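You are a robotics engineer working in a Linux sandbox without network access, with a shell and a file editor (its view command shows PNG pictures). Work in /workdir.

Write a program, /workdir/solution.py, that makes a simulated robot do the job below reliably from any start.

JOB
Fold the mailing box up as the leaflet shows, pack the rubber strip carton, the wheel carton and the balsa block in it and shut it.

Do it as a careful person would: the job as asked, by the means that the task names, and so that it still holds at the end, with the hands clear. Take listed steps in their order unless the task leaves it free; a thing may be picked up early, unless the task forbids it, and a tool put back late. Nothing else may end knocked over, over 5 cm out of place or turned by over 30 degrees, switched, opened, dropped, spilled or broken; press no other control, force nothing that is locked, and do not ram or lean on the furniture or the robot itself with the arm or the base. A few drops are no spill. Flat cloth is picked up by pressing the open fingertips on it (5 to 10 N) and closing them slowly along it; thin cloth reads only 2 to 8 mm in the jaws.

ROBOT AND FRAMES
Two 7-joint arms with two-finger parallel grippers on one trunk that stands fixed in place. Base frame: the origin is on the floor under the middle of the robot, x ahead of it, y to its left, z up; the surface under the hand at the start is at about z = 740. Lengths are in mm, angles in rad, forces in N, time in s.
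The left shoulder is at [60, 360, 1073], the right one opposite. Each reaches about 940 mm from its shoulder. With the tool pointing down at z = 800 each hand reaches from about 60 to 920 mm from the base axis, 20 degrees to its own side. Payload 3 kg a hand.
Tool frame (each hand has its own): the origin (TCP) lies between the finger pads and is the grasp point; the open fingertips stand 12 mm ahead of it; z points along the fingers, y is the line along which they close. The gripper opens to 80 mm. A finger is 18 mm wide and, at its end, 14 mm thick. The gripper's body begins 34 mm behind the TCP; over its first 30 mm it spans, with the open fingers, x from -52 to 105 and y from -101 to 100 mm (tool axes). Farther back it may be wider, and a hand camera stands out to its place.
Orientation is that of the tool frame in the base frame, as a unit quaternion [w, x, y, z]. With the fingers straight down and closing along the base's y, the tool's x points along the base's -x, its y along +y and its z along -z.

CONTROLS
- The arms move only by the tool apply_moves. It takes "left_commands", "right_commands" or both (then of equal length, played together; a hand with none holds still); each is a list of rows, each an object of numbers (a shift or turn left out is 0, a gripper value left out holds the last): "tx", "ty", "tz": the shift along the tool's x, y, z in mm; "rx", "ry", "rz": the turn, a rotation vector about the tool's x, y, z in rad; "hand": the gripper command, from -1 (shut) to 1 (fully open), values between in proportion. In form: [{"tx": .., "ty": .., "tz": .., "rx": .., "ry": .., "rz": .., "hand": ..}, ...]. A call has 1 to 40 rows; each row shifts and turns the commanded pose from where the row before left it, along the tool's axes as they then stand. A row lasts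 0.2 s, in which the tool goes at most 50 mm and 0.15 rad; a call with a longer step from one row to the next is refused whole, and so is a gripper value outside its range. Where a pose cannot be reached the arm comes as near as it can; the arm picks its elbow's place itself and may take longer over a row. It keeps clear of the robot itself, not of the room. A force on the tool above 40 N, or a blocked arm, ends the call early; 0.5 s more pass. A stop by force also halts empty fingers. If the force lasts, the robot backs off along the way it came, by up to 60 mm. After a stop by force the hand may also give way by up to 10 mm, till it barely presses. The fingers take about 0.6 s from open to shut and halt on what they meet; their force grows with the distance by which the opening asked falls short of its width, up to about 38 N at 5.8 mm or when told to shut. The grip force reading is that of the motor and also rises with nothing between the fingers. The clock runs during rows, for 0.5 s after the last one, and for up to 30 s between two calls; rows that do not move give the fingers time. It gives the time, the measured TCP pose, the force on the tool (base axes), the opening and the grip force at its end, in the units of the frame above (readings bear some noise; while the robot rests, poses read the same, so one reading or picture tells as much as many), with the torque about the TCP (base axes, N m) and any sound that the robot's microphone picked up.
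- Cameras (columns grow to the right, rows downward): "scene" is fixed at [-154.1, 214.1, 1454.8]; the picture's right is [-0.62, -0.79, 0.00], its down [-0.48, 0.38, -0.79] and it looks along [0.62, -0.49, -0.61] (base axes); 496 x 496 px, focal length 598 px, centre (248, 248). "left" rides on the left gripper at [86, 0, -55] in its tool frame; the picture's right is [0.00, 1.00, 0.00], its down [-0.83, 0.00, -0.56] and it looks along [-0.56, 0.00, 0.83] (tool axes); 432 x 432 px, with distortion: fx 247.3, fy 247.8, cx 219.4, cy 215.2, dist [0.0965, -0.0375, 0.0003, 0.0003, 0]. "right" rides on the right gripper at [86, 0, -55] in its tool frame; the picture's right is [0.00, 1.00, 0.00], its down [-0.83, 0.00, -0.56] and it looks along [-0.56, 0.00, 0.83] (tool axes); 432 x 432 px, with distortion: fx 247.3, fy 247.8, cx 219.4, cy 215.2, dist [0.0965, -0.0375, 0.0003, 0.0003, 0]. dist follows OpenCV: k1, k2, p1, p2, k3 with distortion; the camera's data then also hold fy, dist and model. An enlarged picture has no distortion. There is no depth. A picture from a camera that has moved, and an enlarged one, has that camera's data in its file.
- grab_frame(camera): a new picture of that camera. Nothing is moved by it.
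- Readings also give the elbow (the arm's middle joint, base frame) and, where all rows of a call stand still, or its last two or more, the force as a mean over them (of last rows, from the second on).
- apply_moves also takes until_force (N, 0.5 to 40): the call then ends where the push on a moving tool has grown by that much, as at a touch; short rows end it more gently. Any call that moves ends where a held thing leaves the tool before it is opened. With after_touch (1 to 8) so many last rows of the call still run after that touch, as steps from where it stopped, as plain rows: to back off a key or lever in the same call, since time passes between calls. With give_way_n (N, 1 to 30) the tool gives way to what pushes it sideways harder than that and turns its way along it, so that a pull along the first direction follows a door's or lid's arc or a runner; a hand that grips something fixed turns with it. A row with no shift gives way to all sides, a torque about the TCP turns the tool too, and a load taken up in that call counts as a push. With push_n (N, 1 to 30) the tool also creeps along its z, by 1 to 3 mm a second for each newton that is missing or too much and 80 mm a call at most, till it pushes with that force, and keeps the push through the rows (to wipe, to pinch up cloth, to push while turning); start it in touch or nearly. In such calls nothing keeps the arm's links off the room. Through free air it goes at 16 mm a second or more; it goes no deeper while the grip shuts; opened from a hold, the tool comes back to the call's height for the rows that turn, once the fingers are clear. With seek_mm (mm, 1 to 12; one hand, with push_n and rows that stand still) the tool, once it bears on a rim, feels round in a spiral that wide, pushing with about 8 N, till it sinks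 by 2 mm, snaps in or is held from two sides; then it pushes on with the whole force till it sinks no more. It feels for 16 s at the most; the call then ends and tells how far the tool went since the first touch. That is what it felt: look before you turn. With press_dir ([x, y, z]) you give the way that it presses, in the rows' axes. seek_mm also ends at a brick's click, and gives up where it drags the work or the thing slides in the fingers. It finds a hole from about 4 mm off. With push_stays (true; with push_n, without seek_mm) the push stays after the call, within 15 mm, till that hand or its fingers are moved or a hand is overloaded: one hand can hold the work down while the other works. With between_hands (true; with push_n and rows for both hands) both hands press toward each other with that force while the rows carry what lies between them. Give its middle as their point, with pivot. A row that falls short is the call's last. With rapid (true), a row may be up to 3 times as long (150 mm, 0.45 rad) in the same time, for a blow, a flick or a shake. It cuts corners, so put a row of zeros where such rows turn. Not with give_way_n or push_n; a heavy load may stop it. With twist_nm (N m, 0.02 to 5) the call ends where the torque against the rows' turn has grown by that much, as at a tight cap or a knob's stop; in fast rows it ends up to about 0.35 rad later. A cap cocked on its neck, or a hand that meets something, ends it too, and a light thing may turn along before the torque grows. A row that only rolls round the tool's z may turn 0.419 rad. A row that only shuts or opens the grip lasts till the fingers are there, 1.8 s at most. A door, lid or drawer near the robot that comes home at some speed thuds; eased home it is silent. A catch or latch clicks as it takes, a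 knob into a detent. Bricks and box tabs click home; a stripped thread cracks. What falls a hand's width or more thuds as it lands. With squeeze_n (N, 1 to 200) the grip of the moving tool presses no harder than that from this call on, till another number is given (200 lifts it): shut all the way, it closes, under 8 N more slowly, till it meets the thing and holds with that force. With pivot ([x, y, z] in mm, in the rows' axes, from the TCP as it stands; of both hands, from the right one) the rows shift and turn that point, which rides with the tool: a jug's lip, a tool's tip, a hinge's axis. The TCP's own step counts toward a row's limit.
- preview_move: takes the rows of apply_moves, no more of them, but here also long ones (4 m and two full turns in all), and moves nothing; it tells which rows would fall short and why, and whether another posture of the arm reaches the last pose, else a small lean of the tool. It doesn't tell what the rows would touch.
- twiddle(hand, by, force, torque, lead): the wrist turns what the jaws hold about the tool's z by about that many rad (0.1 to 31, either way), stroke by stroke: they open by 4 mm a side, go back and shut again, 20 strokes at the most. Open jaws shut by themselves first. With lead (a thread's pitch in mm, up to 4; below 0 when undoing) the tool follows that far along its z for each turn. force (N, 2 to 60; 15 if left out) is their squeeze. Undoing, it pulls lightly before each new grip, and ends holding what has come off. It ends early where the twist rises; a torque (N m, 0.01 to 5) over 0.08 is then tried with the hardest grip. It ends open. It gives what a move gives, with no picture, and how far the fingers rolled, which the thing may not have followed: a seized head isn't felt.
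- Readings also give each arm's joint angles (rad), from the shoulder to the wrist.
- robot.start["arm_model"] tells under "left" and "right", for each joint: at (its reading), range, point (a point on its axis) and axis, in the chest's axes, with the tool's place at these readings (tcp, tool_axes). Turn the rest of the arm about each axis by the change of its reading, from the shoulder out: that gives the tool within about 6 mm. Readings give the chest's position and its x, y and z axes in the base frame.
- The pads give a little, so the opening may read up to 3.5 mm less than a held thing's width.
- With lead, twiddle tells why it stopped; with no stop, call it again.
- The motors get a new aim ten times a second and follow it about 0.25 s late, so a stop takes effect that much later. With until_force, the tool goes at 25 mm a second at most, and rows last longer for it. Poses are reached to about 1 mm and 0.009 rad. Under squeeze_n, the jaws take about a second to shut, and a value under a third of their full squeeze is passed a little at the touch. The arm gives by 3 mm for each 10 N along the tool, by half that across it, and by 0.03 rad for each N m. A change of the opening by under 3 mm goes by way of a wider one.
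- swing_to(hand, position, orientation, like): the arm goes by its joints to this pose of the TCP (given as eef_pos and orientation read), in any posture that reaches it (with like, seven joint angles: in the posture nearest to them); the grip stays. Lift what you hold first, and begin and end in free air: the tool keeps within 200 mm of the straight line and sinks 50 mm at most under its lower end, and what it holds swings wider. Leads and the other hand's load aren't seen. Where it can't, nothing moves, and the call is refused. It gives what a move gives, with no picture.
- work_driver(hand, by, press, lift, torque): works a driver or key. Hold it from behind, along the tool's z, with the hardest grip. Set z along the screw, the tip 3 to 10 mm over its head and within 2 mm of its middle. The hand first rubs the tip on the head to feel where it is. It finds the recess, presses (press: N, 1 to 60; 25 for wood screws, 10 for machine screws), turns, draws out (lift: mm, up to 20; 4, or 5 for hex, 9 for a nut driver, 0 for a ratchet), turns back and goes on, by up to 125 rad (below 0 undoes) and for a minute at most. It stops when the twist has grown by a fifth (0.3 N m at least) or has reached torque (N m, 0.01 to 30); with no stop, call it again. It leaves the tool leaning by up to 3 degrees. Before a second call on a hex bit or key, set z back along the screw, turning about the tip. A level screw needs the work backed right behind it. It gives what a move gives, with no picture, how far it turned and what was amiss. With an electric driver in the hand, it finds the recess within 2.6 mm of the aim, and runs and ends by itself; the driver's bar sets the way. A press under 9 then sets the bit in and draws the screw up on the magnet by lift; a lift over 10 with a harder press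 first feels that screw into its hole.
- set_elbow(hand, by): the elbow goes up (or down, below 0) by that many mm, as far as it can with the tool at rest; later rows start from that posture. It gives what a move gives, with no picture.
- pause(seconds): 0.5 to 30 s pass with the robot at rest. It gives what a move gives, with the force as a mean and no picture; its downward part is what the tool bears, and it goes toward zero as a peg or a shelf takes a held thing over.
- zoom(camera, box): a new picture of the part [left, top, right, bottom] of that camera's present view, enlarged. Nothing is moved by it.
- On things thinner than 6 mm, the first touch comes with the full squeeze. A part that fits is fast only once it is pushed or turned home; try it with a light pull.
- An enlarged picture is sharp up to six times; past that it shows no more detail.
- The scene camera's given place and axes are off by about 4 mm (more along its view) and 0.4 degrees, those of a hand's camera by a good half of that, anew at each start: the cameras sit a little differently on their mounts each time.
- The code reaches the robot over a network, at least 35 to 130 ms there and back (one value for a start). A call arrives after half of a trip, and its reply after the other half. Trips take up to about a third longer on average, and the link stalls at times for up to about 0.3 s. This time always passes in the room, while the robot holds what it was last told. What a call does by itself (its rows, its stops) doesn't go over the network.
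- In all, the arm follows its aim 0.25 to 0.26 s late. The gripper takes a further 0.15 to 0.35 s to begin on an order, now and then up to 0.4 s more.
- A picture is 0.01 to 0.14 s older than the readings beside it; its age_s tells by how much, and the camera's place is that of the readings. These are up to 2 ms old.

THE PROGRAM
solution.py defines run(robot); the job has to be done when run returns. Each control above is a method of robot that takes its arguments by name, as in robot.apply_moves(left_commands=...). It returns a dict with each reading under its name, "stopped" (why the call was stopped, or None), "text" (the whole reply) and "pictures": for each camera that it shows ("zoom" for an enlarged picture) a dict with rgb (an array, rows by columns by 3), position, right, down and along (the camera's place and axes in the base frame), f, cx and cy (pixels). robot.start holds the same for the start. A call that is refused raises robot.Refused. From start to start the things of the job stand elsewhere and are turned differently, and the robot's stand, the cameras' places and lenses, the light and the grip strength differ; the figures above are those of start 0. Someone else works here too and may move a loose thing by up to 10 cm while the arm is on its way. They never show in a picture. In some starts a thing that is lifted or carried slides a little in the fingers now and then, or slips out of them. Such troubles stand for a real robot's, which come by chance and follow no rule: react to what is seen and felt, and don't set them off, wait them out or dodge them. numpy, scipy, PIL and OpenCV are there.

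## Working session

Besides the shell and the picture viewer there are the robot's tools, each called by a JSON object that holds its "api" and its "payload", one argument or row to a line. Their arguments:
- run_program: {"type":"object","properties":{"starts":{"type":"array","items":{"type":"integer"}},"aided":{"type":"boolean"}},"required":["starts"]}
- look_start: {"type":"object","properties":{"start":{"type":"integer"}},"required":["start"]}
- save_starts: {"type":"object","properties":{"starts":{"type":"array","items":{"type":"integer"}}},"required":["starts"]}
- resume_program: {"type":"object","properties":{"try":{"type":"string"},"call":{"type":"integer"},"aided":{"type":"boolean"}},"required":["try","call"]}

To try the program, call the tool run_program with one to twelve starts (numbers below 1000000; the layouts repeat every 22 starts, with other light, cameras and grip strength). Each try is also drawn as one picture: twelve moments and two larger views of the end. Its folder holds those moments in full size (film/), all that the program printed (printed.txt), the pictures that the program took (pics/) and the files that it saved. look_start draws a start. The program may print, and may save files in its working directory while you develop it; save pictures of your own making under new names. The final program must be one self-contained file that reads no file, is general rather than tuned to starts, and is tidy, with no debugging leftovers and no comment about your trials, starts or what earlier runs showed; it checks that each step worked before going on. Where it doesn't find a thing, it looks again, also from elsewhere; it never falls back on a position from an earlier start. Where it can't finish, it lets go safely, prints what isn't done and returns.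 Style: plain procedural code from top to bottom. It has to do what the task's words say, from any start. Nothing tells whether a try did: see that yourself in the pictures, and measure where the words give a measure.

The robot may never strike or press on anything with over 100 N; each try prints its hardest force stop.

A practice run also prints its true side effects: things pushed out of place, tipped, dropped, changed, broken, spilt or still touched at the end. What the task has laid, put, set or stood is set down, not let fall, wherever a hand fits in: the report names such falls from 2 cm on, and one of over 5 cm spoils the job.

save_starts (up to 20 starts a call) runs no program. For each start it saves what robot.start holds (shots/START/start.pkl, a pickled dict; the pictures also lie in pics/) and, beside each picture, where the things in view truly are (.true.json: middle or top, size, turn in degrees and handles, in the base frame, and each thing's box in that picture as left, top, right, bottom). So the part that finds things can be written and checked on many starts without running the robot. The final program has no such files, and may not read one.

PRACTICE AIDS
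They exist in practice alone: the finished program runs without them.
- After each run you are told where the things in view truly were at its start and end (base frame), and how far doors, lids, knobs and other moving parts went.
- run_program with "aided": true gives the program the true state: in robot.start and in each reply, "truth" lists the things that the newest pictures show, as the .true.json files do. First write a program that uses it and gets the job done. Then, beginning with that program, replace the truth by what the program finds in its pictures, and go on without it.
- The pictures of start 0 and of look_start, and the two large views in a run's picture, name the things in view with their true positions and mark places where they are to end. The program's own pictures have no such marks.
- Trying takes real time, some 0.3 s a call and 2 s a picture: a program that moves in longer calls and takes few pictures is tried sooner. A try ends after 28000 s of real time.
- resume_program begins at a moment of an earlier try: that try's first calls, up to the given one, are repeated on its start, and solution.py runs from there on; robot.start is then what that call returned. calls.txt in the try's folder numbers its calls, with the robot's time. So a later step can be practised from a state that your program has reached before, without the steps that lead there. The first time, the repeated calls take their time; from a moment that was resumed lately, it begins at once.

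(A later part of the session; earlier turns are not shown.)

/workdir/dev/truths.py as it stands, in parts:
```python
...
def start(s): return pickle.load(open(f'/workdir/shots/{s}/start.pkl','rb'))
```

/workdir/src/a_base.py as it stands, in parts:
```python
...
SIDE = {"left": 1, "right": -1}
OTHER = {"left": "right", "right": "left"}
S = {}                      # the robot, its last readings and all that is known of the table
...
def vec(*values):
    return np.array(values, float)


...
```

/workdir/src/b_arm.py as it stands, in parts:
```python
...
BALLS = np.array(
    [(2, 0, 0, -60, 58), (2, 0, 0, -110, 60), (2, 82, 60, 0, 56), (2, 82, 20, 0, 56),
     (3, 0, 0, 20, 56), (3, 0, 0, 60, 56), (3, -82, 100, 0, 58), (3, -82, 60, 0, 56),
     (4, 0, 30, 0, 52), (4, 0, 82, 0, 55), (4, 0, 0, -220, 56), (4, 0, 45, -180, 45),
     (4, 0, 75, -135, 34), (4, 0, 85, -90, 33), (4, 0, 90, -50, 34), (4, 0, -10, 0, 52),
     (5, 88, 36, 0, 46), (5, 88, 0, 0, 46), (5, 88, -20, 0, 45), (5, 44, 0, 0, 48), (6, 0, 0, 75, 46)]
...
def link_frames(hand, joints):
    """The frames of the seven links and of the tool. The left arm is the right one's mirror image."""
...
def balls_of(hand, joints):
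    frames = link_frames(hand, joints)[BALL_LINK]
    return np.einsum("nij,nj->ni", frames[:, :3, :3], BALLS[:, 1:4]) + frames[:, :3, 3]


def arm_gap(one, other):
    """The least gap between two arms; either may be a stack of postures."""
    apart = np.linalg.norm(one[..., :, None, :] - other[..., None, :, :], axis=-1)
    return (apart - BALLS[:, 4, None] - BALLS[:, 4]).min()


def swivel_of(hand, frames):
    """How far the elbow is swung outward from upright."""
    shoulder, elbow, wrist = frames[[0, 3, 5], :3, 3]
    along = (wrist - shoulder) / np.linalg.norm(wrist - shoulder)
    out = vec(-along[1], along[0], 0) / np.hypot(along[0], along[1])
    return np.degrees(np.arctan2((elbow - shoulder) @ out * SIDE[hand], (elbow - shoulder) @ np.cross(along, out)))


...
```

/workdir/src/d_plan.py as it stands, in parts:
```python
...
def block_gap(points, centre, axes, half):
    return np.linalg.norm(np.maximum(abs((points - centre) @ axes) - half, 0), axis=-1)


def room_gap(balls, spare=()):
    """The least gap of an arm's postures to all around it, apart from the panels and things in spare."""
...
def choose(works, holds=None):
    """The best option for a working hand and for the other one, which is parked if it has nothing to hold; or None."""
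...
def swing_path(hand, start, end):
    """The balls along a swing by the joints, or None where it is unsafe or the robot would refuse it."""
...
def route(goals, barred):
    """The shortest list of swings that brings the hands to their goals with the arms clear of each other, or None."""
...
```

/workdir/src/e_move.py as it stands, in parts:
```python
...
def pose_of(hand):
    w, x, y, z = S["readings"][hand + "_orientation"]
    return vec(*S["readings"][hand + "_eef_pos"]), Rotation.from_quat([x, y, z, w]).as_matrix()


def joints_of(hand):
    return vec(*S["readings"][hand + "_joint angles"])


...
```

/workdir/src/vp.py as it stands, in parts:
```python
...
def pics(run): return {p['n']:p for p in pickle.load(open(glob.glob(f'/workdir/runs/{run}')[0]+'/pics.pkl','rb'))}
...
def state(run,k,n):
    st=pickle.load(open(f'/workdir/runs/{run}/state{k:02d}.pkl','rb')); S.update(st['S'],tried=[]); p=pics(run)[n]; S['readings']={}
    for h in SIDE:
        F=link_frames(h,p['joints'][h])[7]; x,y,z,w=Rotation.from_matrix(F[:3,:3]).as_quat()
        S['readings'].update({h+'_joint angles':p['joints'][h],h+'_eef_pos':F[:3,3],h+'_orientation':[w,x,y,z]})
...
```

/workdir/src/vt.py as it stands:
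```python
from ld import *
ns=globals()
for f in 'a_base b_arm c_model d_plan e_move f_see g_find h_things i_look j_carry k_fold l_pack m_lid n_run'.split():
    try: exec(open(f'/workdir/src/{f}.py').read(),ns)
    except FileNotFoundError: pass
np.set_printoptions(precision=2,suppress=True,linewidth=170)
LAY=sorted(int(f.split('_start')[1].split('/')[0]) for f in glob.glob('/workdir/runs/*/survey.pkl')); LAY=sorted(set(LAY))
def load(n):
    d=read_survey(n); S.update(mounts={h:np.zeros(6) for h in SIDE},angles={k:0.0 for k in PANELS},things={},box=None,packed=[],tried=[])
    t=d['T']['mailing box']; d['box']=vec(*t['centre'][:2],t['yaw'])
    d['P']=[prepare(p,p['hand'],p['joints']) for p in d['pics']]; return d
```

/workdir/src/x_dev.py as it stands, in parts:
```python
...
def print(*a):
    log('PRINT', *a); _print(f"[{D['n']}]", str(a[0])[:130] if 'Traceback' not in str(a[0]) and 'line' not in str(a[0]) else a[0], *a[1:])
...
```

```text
truly, parts that move: mailing box right back ear turns from 90 (shut) to 0 (open) degrees: 0 at the start, -17.1 to 0.1 on the way, -4.9 at the end; mailing box right lid wing turns from 90 (shut) to 0 (open) degrees: 0 at the start, 0 to 0.1 on the way, 0.1 at the end; mailing box back wall turns from 90 (shut) to 0 (open) degrees: -0 at the start, -0.3 to 0.1 on the way, -0.3 at the end; mailing box right side turns from 90 (shut) to 0 (open) degrees: 0 at the start, 0 to 142.1 on the way, 84.6 at the end; mailing box lid turns from 90 (shut) to 0 (open) degrees: 0 at the start, -0.1 to 0.2 on the way, 0.2 at the end; mailing box lid flap turns from 90 (shut) to 0 (open) degrees: 0 at the start, 0 to 0 on the way, 0 at the end; mailing box right front ear turns from 90 (shut) to 0 (open) degrees: -0 at the start, -17.2 to 149.9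 on the way, 89.1 at the end; mailing box left back ear turns from 90 (shut) to 0 (open) degrees: 0 at the start, -17.7 to 0.1 on the way, -5.5 at the end
[106] fold in the left front ear: no safe way for the arms
[113] fold in the left front ear: no safe way for the arms
[121] fold in the left front ear: no safe way for the arms
[129] fold in the left front ear: no safe way for the arms
[137] fold in the left front ear: no safe way for the arms
[144] fold in the left front ear: no safe way for the arms
[152] fold in the left front ear: no safe way for the arms
[159] fold in the left front ear: no safe way for the arms
[186] fold in the right front ear: no safe way for the arms
[194] fold in the right front ear: no safe way for the arms
[202] fold in the right front ear: no safe way for the arms
[210] fold in the right front ear: no safe way for the arms
[220] fold in the right front ear: no safe way for the arms
[228] fold in the right front ear: no safe way for the arms
[236] fold in the right front ear: no safe way for the arms
[281] fold in the left back ear: no safe way for the arms
[288] fold in the left back ear: no safe way for the arms
[296] fold in the left back ear: no safe way for the arms
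[303] fold in the left back ear: no safe way for the arms
[312] fold in the left back ear: no safe way for the arms
[319] fold in the left back ear: no safe way for the arms
[327] fold in the left back ear: no safe way for the arms
[335] fold in the left back ear: no safe way for the arms
[342] fold in the left back ear: no safe way for the arms
[351] fold in the left back ear: no safe way for the arms
[353] Not done: fold in the left back ear, fold in the right back ear, roll in the front wall, pack the rubber strip carton, pack the wh
t 759.2 LS79 RS85 LF89 RF89 LB-6 RB-5

start 35: the program ran to its end; ended at 955 s after 516 calls; force stops 1, the hardest at 40 N; side effects: none; picture: runs/074_start35/film.png
truly, at the start (base frame, mm): mailing box middle [544.0, 217.0, 741.0], turned 75.0 degrees; rubber strip carton middle [865.0, 116.0, 754.0], turned 153.0 degrees; mailing box inside top [543.0, 217.0, 743.0], turned 75.0 degrees; wheel carton middle [782.0, 15.0, 753.0], turned 27.0 degrees; balsa block middle [706.0, -98.0, 752.0], turned 28.0 degrees; mailing box right back ear middle [477.0, 358.0, 741.0], turned to 0.0 degrees (shut 90.0, open 0.0); mailing box right side middle [575.0, 332.0, 741.0], turned to 0.0 degrees (shut 90.0, open 0.0); box leaflet middle [759.0, 470.0, 873.0], turned -50.0 degrees; mailing box right lid wing middle [378.0, 374.0, 741.0], turned to 0.0 degrees (shut 90.0, open 0.0); mailing box back wall middle [446.0, 243.0, 741.0], turned to -0.0 degrees (shut 90.0, open 0.0); mailing box right front ear middle [676.0, 305.0, 741.0], turned to -0.0 degrees (shut 90.0, open 0.0); mailing box lid middle [353.0, 268.0, 741.0], turned to -0.0 degrees (shut 90.0, open 0.0); propeller unit middle [326.0, 609.0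, 771.0], turned -45.0 degrees; thumb nut middle [391.0, 634.0, 751.0], turned 135.0 degrees; tail fin middle [444.0, 676.0, 770.0], turned -45.0 degrees; mailing box front wall middle [643.0, 191.0, 741.0], turned to -0.0 degrees (shut 90.0, open 0.0)
truly, at the end (base frame, mm): mailing box inside top [590.0, 55.0, 743.0], turned 36.0 degrees; tail fin middle [444.0, 676.0, 770.0], turned -45.0 degrees; wing strut middle [415.0, 698.0, 775.0], turned -45.0 degrees; propeller unit middle [326.0, 609.0, 771.0], turned -45.0 degrees; wing strut middle [390.0, 723.0, 775.0], turned -45.0 degrees; thumb nut middle [391.0, 634.0, 751.0], turned 135.0 degrees; wing pylon middle [351.0, 674.0, 756.0], turned -45.0 degrees; fuselage middle [278.0, 773.0, 797.0], turned -45.0 degrees
truly, parts that move: mailing box right back ear turns from 90 (shut) to 0 (open) degrees: 0 at the start, -22.9 to 159.9 on the way, 89.4 at the end; mailing box right side turns from 90 (shut) to 0 (open) degrees: 0 at the start, 0 to 144.2 on the way, 90 at the end; mailing box right lid wing turns from 90 (shut) to 0 (open) degrees: 0 at the start, 0 to 164.7 on the way, 97.5 at the end; mailing box back wall turns from 90 (shut) to 0 (open) degrees: -0 at the start, -0.2 to 87.7 on the way, 87.3 at the end; mailing box right front ear turns from 90 (shut) to 0 (open) degrees: -0 at the start, -22.9 to 149.5 on the way, 89.6 at the end; mailing box lid turns from 90 (shut) to 0 (open) degrees: -0 at the start, -0.2 to 94.6 on the way, 94.6 at the end; mailing box front wall turns from 90 (shut) to 0 (open) degrees: -0 at the start, -0.1 to 90.7 on the way, 89.5 at the end; mailing box left side turns from 90 (shut) to 0 (open) degrees: 0 at the start, 0 to 140.9 on the way, 89.5 at the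 end
[164] fold in the left back ear: the left back ear does not stay up
[422] crease the flap: the left hand did not get through: stopped in row 3 (left hand): the force on the tool passed its limit at 40 N (
[516] The box is packed and shut.
t 954.8 LS90 RS90 LF90 RF90 LB89 RB89 FW90 WT80 IW99 BW87 LID95 LW97 RW98 FL85

start 38: the program ran to its end; ended at 1238 s after 722 calls; force stops 1, the hardest at 40 N; side effects: none; picture: runs/074_start38/film.png
truly, at the start (base frame, mm): mailing box middle [522.0, 160.0, 741.0], turned 37.0 degrees; rubber strip carton middle [836.0, 184.0, 754.0], turned -172.0 degrees; mailing box inside top [521.0, 162.0, 743.0], turned 37.0 degrees; wheel carton middle [767.0, 80.0, 753.0], turned -11.0 degrees; balsa block middle [729.0, -65.0, 752.0], turned -156.0 degrees; mailing box lid middle [401.0, 318.0, 741.0], turned to 0.0 degrees (shut 90.0, open 0.0); mailing box right lid wing middle [486.0, 386.0, 741.0], turned to 0.0 degrees (shut 90.0, open 0.0); mailing box back wall middle [460.0, 241.0, 741.0], turned to -0.0 degrees (shut 90.0, open 0.0); mailing box right back ear middle [555.0, 313.0, 741.0], turned to 0.0 degrees (shut 90.0, open 0.0); mailing box lid flap middle [345.0, 391.0, 741.0], turned to 0.0 degrees (shut 90.0, open 0.0); mailing box left front ear middle [491.0, 5.0, 741.0], turned to -0.0 degrees (shut 90.0, open 0.0); mailing box left lid wing middle [313.0, 254.0, 741.0], turned to 0.0 degrees (shut 90.0, open 0.0); mailing box left side middle [427.0, 88.0, 741.0], turned to 0.0 degrees (shut 90.0, open 0.0); mailing box left back ear middle [366.0, 168.0, 741.0], turned to 0.0 degrees (shut 90.0, open 0.0); mailing box right side middle [617.0, 233.0, 741.0], turned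 to 0.0 degrees (shut 90.0, open 0.0); box leaflet middle [738.0, 488.0, 873.0], turned -27.0 degrees
truly, at the end (base frame, mm): mailing box middle [585.0, 90.0, 741.0], turned 20.0 degrees; rubber strip carton middle [566.0, 131.0, 757.0], turned -161.0 degrees; mailing box inside top [584.0, 92.0, 743.0], turned 20.0 degrees; wheel carton middle [550.0, 59.0, 756.0], turned -70.0 degrees; balsa block middle [621.0, 79.0, 755.0], turned -160.0 degrees; tail fin middle [444.0, 676.0, 770.0], turned -45.0 degrees; wing strut middle [415.0, 698.0, 775.0], turned -45.0 degrees; propeller unit middle [326.0, 609.0, 771.0], turned -45.0 degrees; wing strut middle [390.0, 723.0, 775.0], turned -45.0 degrees; thumb nut middle [391.0, 634.0, 751.0], turned 135.0 degrees; wing pylon middle [351.0, 674.0, 756.0], turned -45.0 degrees; fuselage middle [278.0, 773.0, 797.0], turned -45.0 degrees; box leaflet middle [738.0, 488.0, 873.0], turned -27.0 degrees; mailing box lid flap middle [488.0, 354.0, 757.0], turned to 58.8 degrees (shut 90.0, open 0.0)
truly, parts that move: mailing box lid turns from 90 (shut) to 0 (open) degrees: 0 at the start, -0.2 to 0.2 on the way, 0 at the end; mailing box right lid wing turns from 90 (shut) to 0 (open) degrees: 0 at the start, 0 to 167.3 on the way, 100 at the end; mailing box back wall turns from 90 (shut) to 0 (open) degrees: -0 at the start, -0.1 to 0.7 on the way, -0 at the end; mailing box right back ear turns from 90 (shut) to 0 (open) degrees: 0 at the start, -16.9 to 159.4 on the way, 94.6 at the end; mailing box lid flap turns from 90 (shut) to 0 (open) degrees: 0 at the start, 0 to 101.1 on the way, 58.8 at the end; mailing box left front ear turns from 90 (shut) to 0 (open) degrees: -0 at the start, -19.7 to 150.5 on the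 way, 89.6 at the end; mailing box left lid wing turns from 90 (shut) to 0 (open) degrees: 0 at the start, 0 to 164.5 on the way, 98.3 at the end; mailing box left side turns from 90 (shut) to 0 (open) degrees: 0 at the start, 0 to 143.1 on the way, 89.8 at the end
[119] fold in the right front ear: the right hand did not get through: stopped in row 20 (left hand): the force on the tool passed its l
[133] fold in the right front ear: no safe way for the arms
[162] fold in the left back ear: no safe way for the arms
[169] fold in the left back ear: no safe way for the arms
[177] fold in the left back ear: no safe way for the arms
[185] fold in the left back ear: no safe way for the arms
[235] roll in the front wall: the box is not where it was
[280] pack the rubber strip carton: the rubber strip carton is not between the fingers
[349] crease the left wing: no safe way for the arms
[357] crease the left wing: no safe way for the arms
[366] crease the left wing: no safe way for the arms
[375] crease the left wing: no safe way for the arms
[384] crease the left wing: no safe way for the arms
[393] crease the left wing: no safe way for the arms
[529] shut the lid: no safe way for the arms
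[538] shut the lid: no safe way for the arms
[548] shut the lid: no safe way for the arms
[557] shut the lid: no safe way for the arms
[563] shut the lid: no safe way for the arms
[571] shut the lid: no safe way for the arms
[581] shut the lid: no safe way for the arms
[592] shut the lid: no safe way for the arms
[601] shut the lid: no safe way for the arms
[609] shut the lid: no safe way for the arms
[613] Not done: shut the lid
t 1237.5 LS90 RS91 LF90 RF90 LB95 RB95 FW89 WT82 IW97 LW98 RW100 FL59
```

```bash
cd /workdir/src; sed -n '/fold in the left front ear/,$p' ../runs/074_start33/log.txt | grep -v "   \." | head -30 | cut -c1-260; echo; grep -h REFUSED ../runs/074_*/log.txt | sed 's/^\[[^]]*\]//' | sed 's/[0-9]\+/N/g' | sort | uniq -c | sort -rn | head; grep -c REFUSED ../runs/074_*/log.txt
```

```text
[102 192s] ===== 3 fold in the left front ear
[102 192s] go r-90 l90@0,148
[102 192s] REFUSED swing_to it found no way there; nothing moved
[103 195s] REFUSED swing_to it found no way there; nothing moved
[104 197s] REFUSED swing_to it found no way there; nothing moved
[105 198s] REFUSED swing_to it found no way there; nothing moved
[106 200s] REFUSED swing_to it found no way there; nothing moved
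[106 200s] PRINT fold in the left front ear: no safe way for the arms
[106 200s] go l90@0,45 r-
[108 203s] fit 1.0 (98, 98) moved [ 0.   0.1 -0. ] box off [-0.4  1.3] yaw -0.3 z 0 tilt 0
[108 203s] go r-180 l-90@0,148
[108 203s] REFUSED swing_to it found no way there; nothing moved
[110 212s] REFUSED swing_to it found no way there; nothing moved
[111 213s] REFUSED swing_to it found no way there; nothing moved
[112 214s] REFUSED swing_to it found no way there; nothing moved
[113 215s] REFUSED swing_to it found no way there; nothing moved
[113 215s] PRINT fold in the left front ear: no safe way for the arms
[113 215s] go r0@0,45 l-
[116 221s] fit 0.99 (172, 173) moved [ 1.1 -0.2  0. ] box off [-1.3  1.9] yaw -0.3 z 0 tilt 0
[116 221s] go r-90 l90@0,148
[117 226s] REFUSED swing_to it found no way there; nothing moved
[118 227s] REFUSED swing_to it found no way there; nothing moved
[119 228s] REFUSED swing_to it found no way there; nothing moved
[120 230s] REFUSED swing_to it found no way there; nothing moved
[121 231s] REFUSED swing_to it found no way there; nothing moved
[121 231s] PRINT fold in the left front ear: no safe way for the arms
[121 231s] go l-180@0,45 r-
[124 239s] fit 1.0 (173, 173) moved [-1.4  0.5  0. ] box off [-0.2  1. ] yaw -0.3 z 0 tilt 0
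[124 239s] go r-180 l-90@0,148
[125 244s] REFUSED swing_to it found no way there; nothing moved

    264  REFUSED swing_to it found no way there; nothing moved
../runs/074_start22/log.txt:0
../runs/074_start23/log.txt:0
../runs/074_start24/log.txt:5
../runs/074_start26/log.txt:0
../runs/074_start27/log.txt:5
../runs/074_start28/log.txt:5
../runs/074_start31/log.txt:15
../runs/074_start33/log.txt:125
../runs/074_start35/log.txt:0
../runs/074_start38/log.txt:109
../runs/074_start39/log.txt:0
../runs/074_start43/log.txt:0
```

```bash
cd /workdir/src; grep "go [rl].* [rl].*@\|=====\|PRINT\|CARRY" ../runs/074_start33/log.txt | cut -c1-90 | grep -v "no safe" | awk '{printf "%s | ", $0} END {print ""}' | cut -c1-2500; sed -n 100,125p ../runs/074_start33/calls.txt | cut -c1-200; cat why.py
```

```text
[0 0s] ===== 0 find the box and the things | [4 2s] go l90@560,230 r-90@560,-270 | [23 46s] ===== 1 fold up the left side | [23 46s] go r-90@-62 l90@12,52 | [55 108s] ===== 2 fold up the right side | [55 108s] CARRY [484.4 175.1   0. ] [420. 165.  20.] | [69 135s] go l90@62 r-90@-12,-52 | [102 192s] ===== 3 fold in the left front ear | [102 192s] go r-90 l90@0,148 | [108 203s] go r-180 l-90@0,148 | [116 221s] go r-90 l90@0,148 | [124 239s] go r-180 l-90@0,148 | [132 257s] go r-90 l90@0,148 | [140 274s] go r-180 l-90@0,148 | [147 290s] go r-90 l90@0,148 | [155 310s] go r-180 l-90@0,148 | [162 324s] go r-90 l90@0,60 | [182 368s] ===== 4 fold in the right front ear | [182 368s] go r180 l90@0,148 | [188 379s] go r0 l-90@0,148 | [197 396s] go r-90 l90@0,148 | [206 416s] go r180 l-90@0,148 | [214 436s] go r0 l90@0,148 | [224 457s] go r180 l-90@0,148 | [231 474s] go r-90 l90@0,148 | [240 495s] go r-90 l90@0,60 | [261 543s] ===== 5 fold in the left back ear | [261 543s] CARRY [417.6 165.6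  21.3] [405. 195.   0.] | [276 574s] go l-180 r-90@0,-105 | [284 592s] go l-180 r-90@0,-105 | [291 606s] go l-180 r-90@0,-105 | [299 627s] go l-180 r-90@0,-105 | [307 645s] go l-180 r-90@0,-105 | [315 664s] go l-180 r-90@0,-105 | [322 680s] go l-180 r-90@0,-105 | [330 702s] go l-180 r-90@0,-105 | [338 724s] go l-180 r-90@0,-105 | [346 741s] go l-180 r-90@0,-105 | [353 759s] PRINT Not done: fold in the left back ear, fold in the right back ear, roll in  | 
100 189.3 s swing_to
101 191.9 s swing_to
102 192.0 s grab_frame
103 195.4 s swing_to
104 196.7 s swing_to
105 198.2 s swing_to
106 199.6 s swing_to
107 202.6 s swing_to
108 202.7 s grab_frame
109 207.6 s swing_to
110 211.5 s swing_to
111 212.7 s swing_to
112 213.7 s swing_to
113 214.8 s swing_to
114 216.7 s swing_to
115 221.0 s swing_to
116 221.1 s grab_frame
117 225.5 s swing_to
118 227.1 s swing_to
119 228.3 s swing_to
120 229.6 s swing_to
121 231.0 s swing_to
122 234.6 s swing_to
123 238.7 s swing_to
124 238.8 s grab_frame
125 244.2 s swing_to
import sys,time; sys.path.insert(0,'/workdir/src')
exec(open('/workdir/src/vt.py').read())
def bare():
    S.update(mounts={h:np.zeros(6) for h in SIDE},angles={k:0.0 for k in PANELS},things={},box=vec(480,-100,0),packed=[],folded={},clutter=[],table=np.full(MAP_SHAPE,99.))
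def name(o): return str(round(np.degrees(np.arctan2(*o['rotation'][1::-1,0]))))+(f"@{o['at']}" if 'at' in o else '')+(f"@{o['point'][0]:.0f},{o['point'][1]:.0f}" if 'point' in o else '')
def why(works,holds):
    for h in SIDE:
        W=[(o,postures(h,o)) for o in works]; H=[(o,postures(OTHER[h],o)) for o in holds]
        print(' worker',h,[(name(o),round(max([w[0] for w in p],default=-99))) for o,p in W]); print('   holder',[(name(o),round(max([w[0] for w in p],default=-99))) for o,p in H])
        for o,p in W:
            if p: print('     ',name(o),[round(max([arm_gap(a[2][:,None],b[2]) for a in p for b in q],default=-99)) for _,q in H])
```

```bash
cd /workdir/src; cat > /tmp/r33.py <<'EOF'
import sys,time; sys.argv=['x']
exec(open('/workdir/src/vp.py').read())
np.set_printoptions(precision=2,suppress=True,linewidth=200)
def probe(run,k,n,opts,*a):
    state(run,k,n); S['failures']=0; S['aim']={h:pose_of(h) for h in SIDE}
    ch=choose(*opts(*a))
    goals={o['hand']:(o['poses'][0],o['joints']) for o in ch}
    J={h:joints_of(h) for h in SIDE}
    for h,pose,j in route(goals,[]):
        p=swing_path(h,J[h],j); st=balls_of(OTHER[h],J[OTHER[h]])
        apart=np.linalg.norm(p[-1][:,None]-st,axis=-1)-BALLS[:,4,None]-BALLS[:,4]; i,q=np.unravel_index(apart.argmin(),apart.shape)
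        print(h,pose[0].round(),'j',j,'gap path',round(arm_gap(p,st)),'end',round(apart.min()),'balls',BALLS[i],BALLS[q],'room',round(room_gap(p)),round(room_gap(p[-1:])), 'swivel',round(swivel_of(h,link_frames(h,j))))
        J[h]=j
probe('074_start33',3,102,fold_options,'left front ear')
probe('074_start33',5,261,fold_options,'left back ear') if 0 else 0
EOF
python3 /tmp/r33.py; python3 -c "
import pickle
A=pickle.load(open('/workdir/runs/074_start33/pics.pkl','rb')); print([p['n'] for p in A])"; ls ../runs/074_start33
```

```text
left [363. 303. 882.] j [-1.99  0.66  1.91  2.93 -1.01  0.75 -0.34] gap path 645 end 742 balls [ 4.  0. 82.  0. 55.] [   2.    0.    0. -110.   60.] room 11 11 swivel 35
right [327.  13. 882.] j [-0.26  0.64  1.32  2.31 -0.96  1.2  -0.23] gap path 131 end 131 balls [ 5. 88. 36.  0. 46.] [ 5. 88. 36.  0. 46.] room 102 102 swivel 35
[7, 8, 11, 13, 17, 20, 23, 26, 27, 55, 59, 69, 72, 73, 102, 108, 116, 124, 132, 140, 147, 155, 162, 165, 166, 182, 188, 197, 206, 214, 224, 231, 240, 244, 245, 261, 264, 276, 284, 291, 299, 307, 315, 322, 330, 338, 346]
calls.txt
film
film.png
log.txt
pics
pics.pkl
printed.txt
solution.py
state01.pkl
state02.pkl
state03.pkl
state04.pkl
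state05.pkl
state06.pkl
survey.pkl
```

```bash
cd /workdir/src; cat > /tmp/r33b.py <<'EOF'
exec(open('/tmp/r33.py').read().split("probe('074")[0])
import re
def last_before(run,k):
    st=pickle.load(open(f'/workdir/runs/{run}/state{k:02d}.pkl','rb')); return max(n for n in pics(run) if n<=st['n'])
for run,k,opts,a in [('074_start38',5,fold_options,('left back ear',)),('074_start31',5,fold_options,('left back ear',)),('074_start27',13,fold_options,('flap',)),('074_start28',12,fold_options,('right wing',)),('074_start38',11,fold_options,('left wing',)),('074_start38',14,lid_options,())]:
    print(run,k,a)
    try: probe(run,k,last_before(run,k),opts,*a)
    except Exception as e: print('ERR',e)
EOF
python3 /tmp/r33b.py; for s in 38 31 27 28 24; do echo $s; grep -B2 -m1 REFUSED ../runs/074_start$s/log.txt | cut -c1-100; done;  grep "go [rl].* [rl].*@\|=====\|CARRY" ../runs/074_start38/log.txt | cut -c1-90 | tail -42 | awk '{printf "%s | ", $0} END {print ""}'
```

```text
074_start38 5 ('left back ear',)
right [558.  95. 882.] j [ 0.02  0.84  0.88  1.66 -0.75  1.01 -1.1 ] gap path 274 end 418 balls [ 5. 88. 36.  0. 46.] [ 4.  0. 82.  0. 55.] room 139 139 swivel 35
left [316. 175. 882.] j [-1.33  1.32  1.66  2.86 -1.41  1.35  0.64] gap path 79 end 83 balls [ 5. 88.  0.  0. 46.] [ 4.  0. 82.  0. 55.] room 10 10 swivel 75
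074_start31 5 ('left back ear',)
left [378. 302. 882.] j [-1.8   0.98  1.72  2.85 -1.25  1.04 -0.93] gap path 481 end 750 balls [ 5. 88. 36.  0. 46.] [ 4.  0. 82.  0. 55.] room 15 15 swivel 55
right [444.  94. 882.] j [-0.1   0.73  1.04  2.   -0.82  0.91  0.18] gap path 100 end 100 balls [  7.   0.  81. -59.  25.] [  7. -38.   0. -60.  19.] room 63 138 swivel 35
074_start27 13 ('flap',)
left [353. 258. 882.] j [-1.7   0.98  1.74  2.9  -1.25  1.04  1.3 ] gap path 350 end 708 balls [ 5. 88. 36.  0. 46.] [ 4.  0. 82.  0. 55.] room 10 10 swivel 55
right [480. 124. 882.] j [ 0.03  0.79  0.95  1.82 -0.78  0.96 -1.96] gap path 55 end 55 balls [  7.   0. -81. -59.  25.] [  7. -38.   0. -60.  19.] room 82 145 swivel 35
074_start28 12 ('right wing',)
ERR 'NoneType' object is not iterable
074_start38 11 ('left wing',)
right [ 349. -193. 1100.] j [-1.83  0.9   2.49  2.61 -0.51  1.35 -1.25] gap path 237 end 237 balls [  7.   0. -81. -59.  25.] [  7.   0. -81. -80.  25.] room 99 99 swivel 40
left [371. 398. 882.] j [-2.27  0.65  1.9   2.92 -1.    0.75 -0.34] gap path 237 end 466 balls [ 4.  0. 82.  0. 55.] [  7.   0. -81. -59.  25.] room 9 9 swivel 35
right [257. 213. 882.] j [ 0.31  0.74  1.02  1.96 -0.81  0.92 -0.5 ] gap path 35 end 35 balls [  7.   0. -81. -59.  25.] [  7.   0. -81. -59.  25.] room 51 51 swivel 35
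074_start38 14 ()
ERR 'NoneType' object is not iterable
38
[130 254s] fit 0.5 (162, 323) moved [  3.2 -26.3  -1.5] box off [ 0.7 -8. ] yaw -0.3 z 1 tilt 1
[130 254s] go l90 r-90@0,245
[131 263s] REFUSED swing_to it found no way there; nothing moved
31
[139 271s] ===== 5 fold in the left back ear
[139 271s] go l90 r-90@0,-60
[139 271s] REFUSED swing_to it found no way there; nothing moved
27
[365 693s] ===== 13 crease the flap
[365 693s] go l180@-58 r0@49,185
[365 693s] REFUSED swing_to it found no way there; nothing moved
28
[374 752s] CARRY [ 470.9 -292.4    5.1] [ 555. -315.   40.]
[374 752s] go r-90@-96,28 l-
[374 752s] REFUSED swing_to it found no way there; nothing moved
24
[262 509s]    . l tips [ -89.3 -319.7  129.3] F [ 0.6 -0.5  0.4] w 0.1 | other F [ 0.3  0.4 -0.2] | 
[262 509s] go r0@0,120 l-
[262 509s] REFUSED swing_to it found no way there; nothing moved
[107 212s] go r0 l90@0,148 | [130 254s] go l90 r-90@0,245 | [137 277s] go r0 l-90@0,148 | [157 322s] ===== 5 fold in the left back ear | [157 322s] go l90 r-90@0,-105 | [165 341s] go l0 r90@0,-105 | [172 358s] go l-90 r-90@0,-105 | [180 375s] go l90 r-90@0,-60 | [188 395s] go l-180 r-90@0,-105 | [210 444s] ===== 6 fold in the right back ear | [210 444s] go l90 r-90@0,-60 | [231 490s] ===== 7 roll in the front wall | [231 490s] go r0@-25 l90@96,50 | [238 505s] go r180@-25 l90@96,50 | [274 564s] ===== 8 pack the rubber strip carton | [309 645s] ===== 9 pack the wheel carton | [329 688s] ===== 10 pack the balsa block | [344 717s] ===== 11 crease the left wing | [344 717s] go r-90@181 l90@49,255 | [352 732s] go r-90@181 l90@49,255 | [360 749s] go r-90@181 l90@49,255 | [370 769s] go r-90@181 l90@49,255 | [379 790s] go r-90@181 l90@49,255 | [388 810s] go r-90@181 l90@49,255 | [396 825s] go r-90@181 l90@49,255 | [433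 891s] ===== 12 crease the right wing | [433 891s] CARRY [496.6 171.8  39.3] [600.  60.  40.] | [445 918s] go l90@243 r-90@-49,168 | [478 976s] ===== 13 crease the flap | [478 976s] go l0@58 r180@-49,185 | [512 1035s] ===== 14 shut the lid | [512 1035s] CARRY [598.4  54.2  38.9] [585.  90.  20.] | [524 1057s] go l90@-125 r-90@-25 | [534 1075s] go l90@-125 r-90@-25 | [542 1093s] go l90@-125 r-90@-25 | [553 1115s] go l90@-125 r-90@-25 | [559 1127s] go l90@-125 r-90@-25 | [566 1145s] go l90@-125 r-90@-25 | [576 1163s] go l90@-125 r-90@-25 | [586 1184s] go l90@-125 r-90@-25 | [597 1207s] go l90@-125 r-90@-25 | [604 1223s] go l90@-125 r-90@-25 | 
```

```bash
cd /workdir/src; cat > /tmp/r33c.py <<'EOF'
exec(open('/tmp/r33.py').read().split("probe('074")[0])
rows=[]
def post(h,j):
    b=balls_of(h,j); g=(block_gap(b, vec(60, 360 * SIDE[h], 900), np.eye(3), vec(105, 105, 230)) - BALLS[:,4])[4:]; return g.min(),g.argmin()+4
for f in glob.glob('/workdir/runs/07[24]_*/pics.pkl')+glob.glob('/workdir/runs/06[5-9]_*/pics.pkl'):
    for p in pickle.load(open(f,'rb')):
        for h in SIDE:
            j=p['joints'][h]; g,k=post(h,j)
            if g<40 or j[3]>2.8: rows.append((round(g),k,h,tuple(j.round(2)),tuple(link_frames(h,j)[7,:3,3].round())))
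for r in sorted(set(rows))[:22]: print(r[0],r[1],r[2],np.array(r[3]),np.array(r[4]))
print('max j4',sorted(set((r[3][3],r[0]) for r in rows))[-12:])
for j in ([-1.99,0.66,1.91,2.93,-1.01,0.75,-0.34],[-1.33,1.32,1.66,2.86,-1.41,1.35,0.64],[-1.8,0.98,1.72,2.85,-1.25,1.04,-0.93],[-1.7,0.98,1.74,2.9,-1.25,1.04,1.3]): print(post('left',np.array(j)))
EOF
python3 /tmp/r33c.py; sed -n '/shut the lid/,$p' ../runs/074_start38/log.txt | grep -v "   \." | sed -n 1,16p | cut -c1-110
```

```text
-1 13 right [-2.58  0.7   1.84  2.86 -1.03  0.81 -1.57] [ 346. -527.  889.]
3 13 right [-2.49  0.7   1.85  2.87 -1.03  0.81 -2.99] [ 360. -492.  889.]
6 13 right [-2.64  0.67  1.82  2.83 -1.    0.8  -0.84] [ 337. -560.  890.]
8 13 right [-2.51  0.66  1.83  2.84 -1.    0.78  0.07] [ 361. -515.  889.]
9 13 left [-2.27  0.66  1.89  2.92 -1.02  0.77 -0.34] [370. 400. 882.]
12 13 right [-2.21  0.69  1.85  2.89 -1.04  0.79 -1.47] [ 376. -398.  882.]
14 13 right [-2.15  0.7   1.83  2.89 -1.05  0.8  -2.95] [ 379. -383.  882.]
15 12 left [-1.94  1.26  1.64  2.76 -1.39  1.31 -0.39] [408. 392. 882.]
16 12 left [-1.87  1.27  1.64  2.76 -1.39  1.32 -1.54] [406. 366. 882.]
16 13 right [-2.42  0.74  1.99  2.94 -0.87  1.17  0.24] [ 286. -435.  882.]
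17 12 left [-1.85  1.3   1.64  2.77 -1.4   1.34 -0.91] [405. 356. 882.]
17 12 left [-1.8   1.26  1.64  2.78 -1.4   1.31 -0.25] [401. 336. 882.]
17 12 right [-2.04  1.26  1.66  2.78 -1.08  1.52  0.94] [ 329. -399.  882.]
19 12 right [-2.13  0.94  1.67  2.86 -0.86  0.94  1.59] [ 360. -366.  883.]
19 12 right [-1.83  1.26  1.64  2.76 -1.39  1.31 -0.48] [ 408. -352.  883.]
19 13 right [-2.08  1.26  1.68  2.76 -1.15  1.6   0.64] [ 327. -438.  882.]
20 12 right [-2.07  1.26  1.68  2.76 -1.14  1.59  0.66] [ 328. -433.  882.]
20 13 right [-2.3   0.94  1.67  2.82 -0.84  1.03  1.39] [ 350. -435.  882.]
20 14 right [-2.46  1.27  1.66  2.75 -1.37  1.32  0.08] [ 348. -559.  889.]
21 13 right [-2.07  0.65  1.86  2.89 -1.01  0.75 -1.01] [ 382. -351.  882.]
21 13 right [-2.07  1.26  1.68  2.75 -1.15  1.6   0.62] [ 330. -439.  882.]
22 12 right [-2.14  0.93  1.67  2.84 -0.85  0.98  1.5 ] [ 357. -378.  882.]
max j4 [(np.float64(2.89), 14), (np.float64(2.89), 21), (np.float64(2.89), 22), (np.float64(2.89), 44), (np.float64(2.91), 41), (np.float64(2.92), 9), (np.float64(2.94), 16), (np.float64(2.96), 30), (np.float64(2.96), 44), (np.float64(2.96), 69), (np.float64(2.97), 30), (np.float64(3.03), 50)]
(np.float64(11.57943416703668), np.int64(13))
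(np.float64(9.435803824302837), np.int64(9))
(np.float64(15.712555021363144), np.int64(12))
(np.float64(9.29097958215116), np.int64(13))
[512 1035s] ===== 14 shut the lid
[512 1035s] CARRY [598.4  54.2  38.9] [585.  90.  20.]
[512 1035s] go l90@-96,28 r-
[514 1039s] fit 0.97 (30, 31) moved [0.  0.7 0.2] box off [ 0.5 -0.2] yaw -0.1 z 1 tilt 0
[521 1048s] go r0@0,120 l-
[524 1057s] fit 0.98 (131, 134) moved [-1.9  1.2 -0.1] box off [ 1.4 -1.8] yaw 0.1 z 0 tilt 0
[524 1057s] go l90@-125 r-90@-25
[525 1060s] REFUSED swing_to it found no way there; nothing moved
[526 1062s] REFUSED swing_to it found no way there; nothing moved
[527 1063s] REFUSED swing_to it found no way there; nothing moved
[528 1065s] REFUSED swing_to it found no way there; nothing moved
[529 1066s] REFUSED swing_to it found no way there; nothing moved
[529 1066s] PRINT shut the lid: no safe way for the arms
[531 1068s] go l90@0,120 r-
[534 1075s] fit 0.89 (87, 98) moved [ 1.2 -2.1  0.1] box off [1.  0.6] yaw -0.1 z 0 tilt 0
[534 1075s] go l90@-125 r-90@-25
```

```bash
cd /workdir/src; cat > /tmp/r33d.py <<'EOF'
exec(open('/tmp/r33.py').read().split("probe('074")[0])
rows=set()
for f in glob.glob('/workdir/runs/07[24]_*/pics.pkl')+glob.glob('/workdir/runs/0[56][0-9]_*/pics.pkl'):
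    for p in pickle.load(open(f,'rb')):
        if 'joints' not in p: continue
        for h in SIDE:
            j=p['joints'][h]; t=link_frames(h,j)[7,:3,3]
            if np.hypot(t[0]-60,abs(t[1])-360)<370 and t[2]<1000: rows.add((round(t[1]*SIDE[h]),round(t[0]),round(t[2]),h,tuple(j.round(2)),round(swivel_of(h,link_frames(h,j))),tuple(link_frames(h,j)[5,:3,3].round())))
for r in sorted(rows)[:26]: print(r[:4],np.array(r[4]),r[5],np.array(r[6]))
for j in ([-1.99,0.66,1.91,2.93,-1.01,0.75,-0.34],[-1.33,1.32,1.66,2.86,-1.41,1.35,0.64],[-1.8,0.98,1.72,2.85,-1.25,1.04,-0.93],[-1.7,0.98,1.74,2.9,-1.25,1.04,1.3]): 
    F=link_frames('left',np.array(j)); print('ref',F[7,:3,3].round(),F[5,:3,3].round(),F[3,:3,3].round())
st=pickle.load(open('/workdir/shots/0/start.pkl','rb')); 
for k in st['arm_model']['left']: print(k, str(st['arm_model']['left'][k])[:900])
EOF
python3 /tmp/r33d.py
```

```text
(-340, 379, 883, 'left') [ 0.95  0.96  0.32  1.11 -0.29  1.11  0.23] 15 [ 353. -257. 1090.]
(-303, 395, 882, 'right') [ 0.61  0.98  0.74  1.29 -0.67  1.12 -0.52] 34 [ 381.  217. 1089.]
(-302, 338, 883, 'right') [ 0.88  0.78  0.38  1.47 -0.32  0.96 -0.39] 15 [ 318.  217. 1090.]
(-302, 357, 883, 'right') [ 0.87  0.8   0.37  1.42 -0.32  0.98 -0.25] 15 [ 334.  218. 1090.]
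(-299, 394, 883, 'right') [ 0.6   0.96  0.74  1.31 -0.66  1.11 -0.54] 33 [ 381.  213. 1090.]
(-296, 342, 883, 'right') [ 0.56  0.92  0.82  1.46 -0.72  1.07 -0.34] 35 [ 338.  208. 1090.]
(-286, 353, 883, 'right') [ 0.55  0.89  0.79  1.5  -0.7   1.04 -0.32] 34 [ 347.  198. 1090.]
(-285, 329, 882, 'left') [ 0.56  0.87  0.8   1.55 -0.7   1.03  0.4 ] 33 [ 326. -197. 1089.]
(-282, 293, 882, 'left') [ 0.54  0.85  0.86  1.62 -0.74  1.01 -0.13] 35 [ 298. -194. 1089.]
(-282, 307, 882, 'left') [ 0.51  0.88  0.88  1.6  -0.76  1.03  0.58] 36 [ 312. -194. 1089.]
(-281, 374, 882, 'right') [ 0.51  0.93  0.83  1.46 -0.74  1.09 -0.38] 36 [ 367.  194. 1089.]
(-280, 373, 882, 'right') [ 0.5   0.93  0.83  1.47 -0.74  1.08 -0.38] 36 [ 366.  193. 1089.]
(-277, 287, 881, 'right') [ 0.52  0.84  0.86  1.66 -0.74  1.   -0.3 ] 35 [ 293.  189. 1089.]
(-273, 360, 883, 'right') [ 0.49  0.89  0.83  1.54 -0.72  1.04 -0.36] 35 [ 354.  185. 1090.]
(-270, 286, 882, 'left') [ 0.48  0.84  0.9   1.69 -0.76  1.    0.2 ] 36 [ 294. -182. 1089.]
(-270, 288, 882, 'left') [ 0.49  0.84  0.9   1.68 -0.76  1.    0.19] 36 [ 295. -182. 1089.]
(-270, 371, 883, 'left') [ 0.48  0.9   0.83  1.52 -0.73  1.05  0.  ] 35 [ 365. -182. 1090.]
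(-269, 287, 882, 'left') [ 0.48  0.84  0.9   1.69 -0.77  1.    0.19] 36 [ 295. -182. 1089.]
(-267, 372, 883, 'left') [ 0.35  0.83  0.84  1.76 -0.8   0.65  0.11] 33 [ 364. -128. 1060.]
(-265, 279, 882, 'left') [ 0.39  0.76  0.9   1.91 -0.98  0.64  0.63] 32 [ 286. -133. 1064.]
(-262, 397, 882, 'left') [ 0.45  0.91  0.83  1.5  -0.74  1.07 -0.04] 36 [ 387. -175. 1090.]
(-261, 399, 883, 'left') [ 0.45  0.91  0.82  1.5  -0.73  1.06 -0.04] 35 [ 388. -174. 1090.]
(-261, 400, 882, 'left') [ 0.46  0.91  0.82  1.49 -0.72  1.06 -0.04] 35 [ 388. -174. 1090.]
(-256, 305, 883, 'left') [ 0.46  0.8   0.87  1.72 -0.72  0.97 -0.16] 33 [ 309. -167. 1090.]
(-255, 309, 882, 'left') [ 0.44  0.82  0.89  1.72 -0.75  0.98  0.4 ] 35 [ 313. -167. 1089.]
(-254, 302, 882, 'right') [ 0.46  0.8   0.88  1.73 -0.73  0.97 -0.37] 33 [ 306.  167. 1090.]
ref [365. 305. 883.] [ 307.  371. 1089.] [  61.  549. 1339.]
ref [315. 173. 882.] [ 311.  262. 1089.] [ 212.  636. 1159.]
ref [381. 301. 885.] [ 332.  376. 1091.] [  81.  627. 1259.]
ref [350. 257. 881.] [ 316.  338. 1088.] [ 108.  623. 1261.]
at [0.50527, 0.38485, 0.13212, 1.77116, -0.05934, 0.98943, 0.66078]
range [[-2.86234, 2.86234], [-1.72788, 1.72788], [-2.86234, 2.86234], [0.10472, 3.03687], [-2.86234, 2.86234], [-0.57596, 3.12414], [-3.64774, 2.07694]]
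point [[60.0, 360.0, 0.0], [60.0, 360.0, 0.0], [163.8, 302.6, 292.9], [224.9, 256.4, 262.2], [517.0, 35.7, 120.1], [517.0, 35.7, 120.1], [586.5, -18.3, 13.1]]
axis [[0.0, 0.0, -1.0], [0.484, 0.8751, 0.0], [-0.3285, 0.1817, -0.9269], [0.5866, 0.8083, -0.0495], [-0.66, 0.5126, 0.5492], [0.6134, 0.7898, 0.0], [0.0, -0.0001, 1.0]]
slides [False, False, False, False, False, False, False]
tcp [586.5, -18.3, -86.9]
tool_axes [[-1.0, -0.0003, 0.0], [-0.0003, 1.0, 0.0001], [0.0, 0.0001, -1.0]]
```

```bash
cd /workdir/src; sed -i 's/np.hypot(t\[0\]-60,abs(t\[1\])-360)<370/np.hypot(t[0]-60,t[1]*SIDE[h]-360)<365 and t[1]*SIDE[h]<370/; s/^st=pickle.*//; s/^for k in st.*//; s/sorted(rows)\[:26\]/sorted(rows,key=lambda r:np.hypot(r[1]-60,r[0]-360))[:30]/' /tmp/r33d.py; python3 /tmp/r33d.py
```

```text
(347, 313, 882, 'right') [-2.01  0.96  1.76  2.88 -0.89  1.23  0.92] 54 [ 317. -420. 1095.]
(313, 355, 882, 'right') [-0.18 -0.38  0.44  3.03  0.35  0.48 -1.99] -9 [ 268. -307. 1089.]
(366, 360, 883, 'right') [-2.13  0.94  1.67  2.86 -0.86  0.94  1.59] 53 [ 308. -468. 1076.]
(184, 319, 882, 'left') [-1.49  0.92  1.64  2.85 -0.87  0.87  1.73] 53 [ 328.  305. 1071.]
(296, 374, 881, 'right') [-0.22 -0.3   0.51  2.96  0.34  0.47 -1.88] -8 [ 286. -294. 1088.]
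(351, 382, 882, 'right') [-2.07  0.65  1.86  2.89 -1.01  0.75 -1.01] 35 [ 315. -408. 1089.]
(353, 383, 882, 'right') [-2.07  0.65  1.86  2.89 -1.01  0.76 -1.02] 36 [ 316. -410. 1089.]
(352, 384, 883, 'right') [-2.07  0.65  1.86  2.88 -1.    0.75 -1.02] 35 [ 317. -410. 1090.]
(197, 348, 882, 'left') [-1.39  1.28  1.65  2.81 -1.4   1.32  0.28] 73 [ 334.  284. 1089.]
(244, 371, 881, 'right') [-1.57  1.13  1.67  2.82 -1.34  1.18  0.87] 64 [ 341. -327. 1088.]
(303, 388, 882, 'left') [-1.55  0.6   1.67  2.65 -0.72  1.1   0.4 ] 34 [ 394.  336. 1105.]
(355, 393, 883, 'right') [-2.02  0.66  1.81  2.85 -1.02  0.78 -0.69] 37 [ 327. -412. 1090.]
(347, 398, 882, 'right') [-1.89  0.96  1.69  2.81 -1.24  1.03 -0.71] 54 [ 341. -414. 1089.]
(231, 374, 883, 'left') [-1.49  1.27  1.65  2.79 -1.39  1.31 -0.28] 72 [ 349.  315. 1090.]
(159, 334, 882, 'left') [-1.24  1.26  1.64  2.79 -1.39  1.31  0.54] 72 [ 330.  246. 1089.]
(336, 401, 882, 'left') [-1.8   1.26  1.64  2.78 -1.4   1.31 -0.25] 72 [ 351.  408. 1089.]
(228, 376, 883, 'left') [-1.48  1.26  1.65  2.78 -1.39  1.31 -0.28] 72 [ 351.  313. 1090.]
(356, 405, 882, 'left') [-1.85  1.3   1.64  2.77 -1.4   1.34 -0.91] 74 [ 352.  426. 1090.]
(289, 398, 882, 'left') [-1.66  1.27  1.64  2.77 -1.4   1.32 -2.92] 73 [ 358.  368. 1090.]
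(215, 374, 882, 'left') [-1.43  1.26  1.64  2.77 -1.39  1.31 -0.24] 72 [ 353.  300. 1090.]
(366, 406, 882, 'left') [-1.87  1.27  1.64  2.76 -1.39  1.32 -1.54] 73 [ 351.  434. 1089.]
(210, 372, 882, 'left') [-1.45  0.97  1.67  2.78 -1.24  1.04 -3.02] 55 [ 347.  295. 1089.]
(214, 374, 883, 'left') [-1.43  1.26  1.64  2.77 -1.39  1.31 -0.24] 72 [ 353.  300. 1090.]
(274, 396, 882, 'right') [-1.64  0.95  1.67  2.78 -1.23  1.03 -0.26] 54 [ 355. -352. 1089.]
(352, 408, 883, 'right') [-1.83  1.26  1.64  2.76 -1.39  1.31 -0.48] 72 [ 355. -421. 1090.]
(167, 351, 883, 'left') [-1.26  1.26  1.64  2.76 -1.39  1.31  0.59] 72 [ 343.  255. 1090.]
(150, 340, 882, 'left') [-1.21  1.26  1.64  2.76 -1.39  1.31  0.56] 72 [ 337.  238. 1089.]
(358, 412, 882, 'right') [-1.83  1.26  1.63  2.75 -1.39  1.31 -1.21] 72 [ 358. -427. 1089.]
(340, 413, 882, 'left') [-1.78  1.32  1.63  2.74 -1.42  1.36 -0.95] 76 [ 362.  413. 1089.]
(245, 395, 882, 'right') [-1.5   1.25  1.63  2.74 -1.39  1.3  -0.85] 71 [ 366. -327. 1089.]
ref [365. 305. 883.] [ 307.  371. 1089.] [  61.  549. 1339.]
ref [315. 173. 882.] [ 311.  262. 1089.] [ 212.  636. 1159.]
ref [381. 301. 885.] [ 332.  376. 1091.] [  81.  627. 1259.]
ref [350. 257. 881.] [ 316.  338. 1088.] [ 108.  623. 1261.]
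```

```bash
cd /workdir/src; ./lg 074_start26 360 396 | cut -c1-175; ./lg 074_start28 258 275 | cut -c1-200
```

```text
360 STOP apply_moves stopped in row 7 (right hand): the force on the tool changed by as much as was asked; the commanded pose now l
360 r [33 -25 10] F [0 0 -1] w 35 | o [1 0 0] | LS90 RS89 LF90 RF90 LB96 RB96 FW89 WT81 IW98 | [0 0] yaw 0
361 r [33 -25 10] F [-1 0 0] w 41 | o [1 -1 -1] | | [0 0] yaw 0
363 r [32 -24 129] F [0 0 0] w 41 | o [0 0 0] | | [0 0] yaw 0
364 go l-90@0,120 r-
367 fit 0.99 (145, 147) moved [0.3 -0.2 -0.] [0.2 0.2] yaw 0.3
367 thing balsa block [423.5 -293.9 16.] score 0.35 err [-3.5 1.1] -3
367 thing balsa block [427.8 -296.9 20.] score 0.85 err [0.8 -1.9] 1
367 done pack the balsa block cpu 2 LS90 RS89 LF90 RF90 LB96 RB96 FW89 WT81 IW98 [0.2 0.2] yaw 0.3
367 ===== 11 crease the left wing
367 go l90@243 r-90@49,168
371 fit 0.95 (98, 103) moved [0.2 -0.3 -0.1] [0.1 0.6] yaw 0.3
372 r [49 168 7] F [0 0 0] w 20 | o [0 1 0] | | [0 1] yaw 0
373 r [49 168 3] F [2 1 3] w 20 | o [-1 0 0] | | [-1 0] yaw 0
374 r [49 168 3] F [-2 -5 19] w 20 | o [0 1 0] | | [-1 0] yaw 0
375 r [49 168 3] F [-1 -1 19] w 20 | o [-1 0 0] | | [-1 0] yaw 0
376 l [-156 244 5] F [0 0 0] w 0 | o [-1 -2 19] | | [-1 0] yaw 0
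377 l [-154 243 4] F [1 0 -1] w 0 | o [-1 -2 18] | | [-1 0] yaw 0
378 l [-154 243 4] F [0 0 -1] w 0 | o [-1 -2 19] | | [-1 0] yaw 0
379 l [-154 243 4] F [1 0 -1] w 0 | o [0 -1 18] | | [-1 0] yaw 0
380 l [-154 243 4] F [0 0 0] w 0 | o [-1 -1 19] | | [-1 0] yaw 0
381 l [-154 243 4] F [0 0 1] w 0 | o [-1 -1 18] | | [-1 0] yaw 0
382 l [-154 243 4] F [0 0 0] w 0 | o [-1 -2 19] | | [-1 0] yaw 0
383 l [-154 243 4] F [0 0 0] w 0 | o [-1 -1 18] | | [-1 0] yaw 0
384 l [-110 244 27] F [0 0 -1] w 0 | o [-1 -2 19] | | [-1 0] yaw 0
385 l [-109 243 23] F [0 -1 0] w 0 | o [0 -2 18] | | [-1 0] yaw 0
386 l [-108 243 23] F [0 0 0] w 0 | o [0 -1 18] | LS89 | [-1 0] yaw 0
387 l [-143 244 40] F [-1 0 1] w 0 | o [-1 -1 18] | | [-1 0] yaw 0
389 l [-143 243 144] F [0 0 -1] w 0 | o [0 0 17] | | [-1 0] yaw 0
391 r [48 167 131] F [0 0 0] w 20 | o [1 0 0] | | [-1 0] yaw 0
391 go l-90@0,120 r-
394 fit 0.98 (122, 124) moved [-0.8 -0. 0.1] [-0.4 -0.3] yaw 0.3
394 angle left wing 0.0 score 0.01 | LS89 RS89 LF90 RF90 LB96 RB96 FW89 WT81 IW98
394 PRINT crease the left wing: the left wing does not stay up
394 go r90@0,120 l-
258 fit 0.95 (174, 183) moved [1.6 1.4 0.1] [-0.3 0.5] yaw -0.2
258 thing rubber strip carton [463.4 -253. 184.] score 0.63 err [-3.6 -2.] -2
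258 thing rubber strip carton [465.5 -250.6 184.] score 0.95 err [-1.5 0.4] -2
258 done pack the rubber strip carton cpu 3 LS90 RS89 LF90 RF90 LB96 RB94 FW89 WT80 IW98 [-0.3 0.5] yaw -0.2
258 ===== 9 pack the wheel carton
258 go r180@0,0 l-
262 thing wheel carton [324. -630. 184.] score 0.69 err [0. -2.] -2
263 r [-197 -317 36] F [0 0 0] w 65 | o [0 0 1] | LS90 RS89 LF90 RF90 LB96 RB94 FW89 WT80 IW98 | [0 0] yaw 0
264 r [-196 -316 7] F [0 0 0] w 65 | o [0 0 -1] | | [0 0] yaw 0
265 r [-197 -317 7] F [0 1 -1] w 44 | o [0 0 0] | | [0 0] yaw 0
266 STOP apply_moves stopped in row 17 (right hand): the held thing left the tool; the commanded pose is now the measured one
266 r [-45 -18 78] F [1 0 1] w 0 | o [0 0 0] | | [0 0] yaw 0
266 PRINT pack the wheel carton: the right hand did not get through: stopped in row 17 (right hand): the held thing left the tool; the commanded pose is now the measured 
268 r [-46 -17 130] F [1 1 0] w 0 | o [-1 0 0] | | [0 0] yaw 0
268 go l0@0,120 r-
271 fit 0.94 (172, 183) moved [0.2 0.1 0.] [-0.6 0.4] yaw -0.2
271 thing wheel carton [415.1 -344.4 16.] score 0.85 err [0.1 -20.4] -87
271 done pack the wheel carton cpu 3 LS90 RS89 LF90 RF90 LB96 RB94 FW89 WT80 IW98 [-0.6 0.4] yaw -0.2
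271 ===== 10 pack the balsa block
271 go r180@0,0 l-
274 thing balsa block [572. -592. 44.] score 0.67 err [-1. 1.] 2
275 r [54 -309 34] F [-1 -1 0] w 55 | o [0 1 0] | | [-1 0] yaw 0
```

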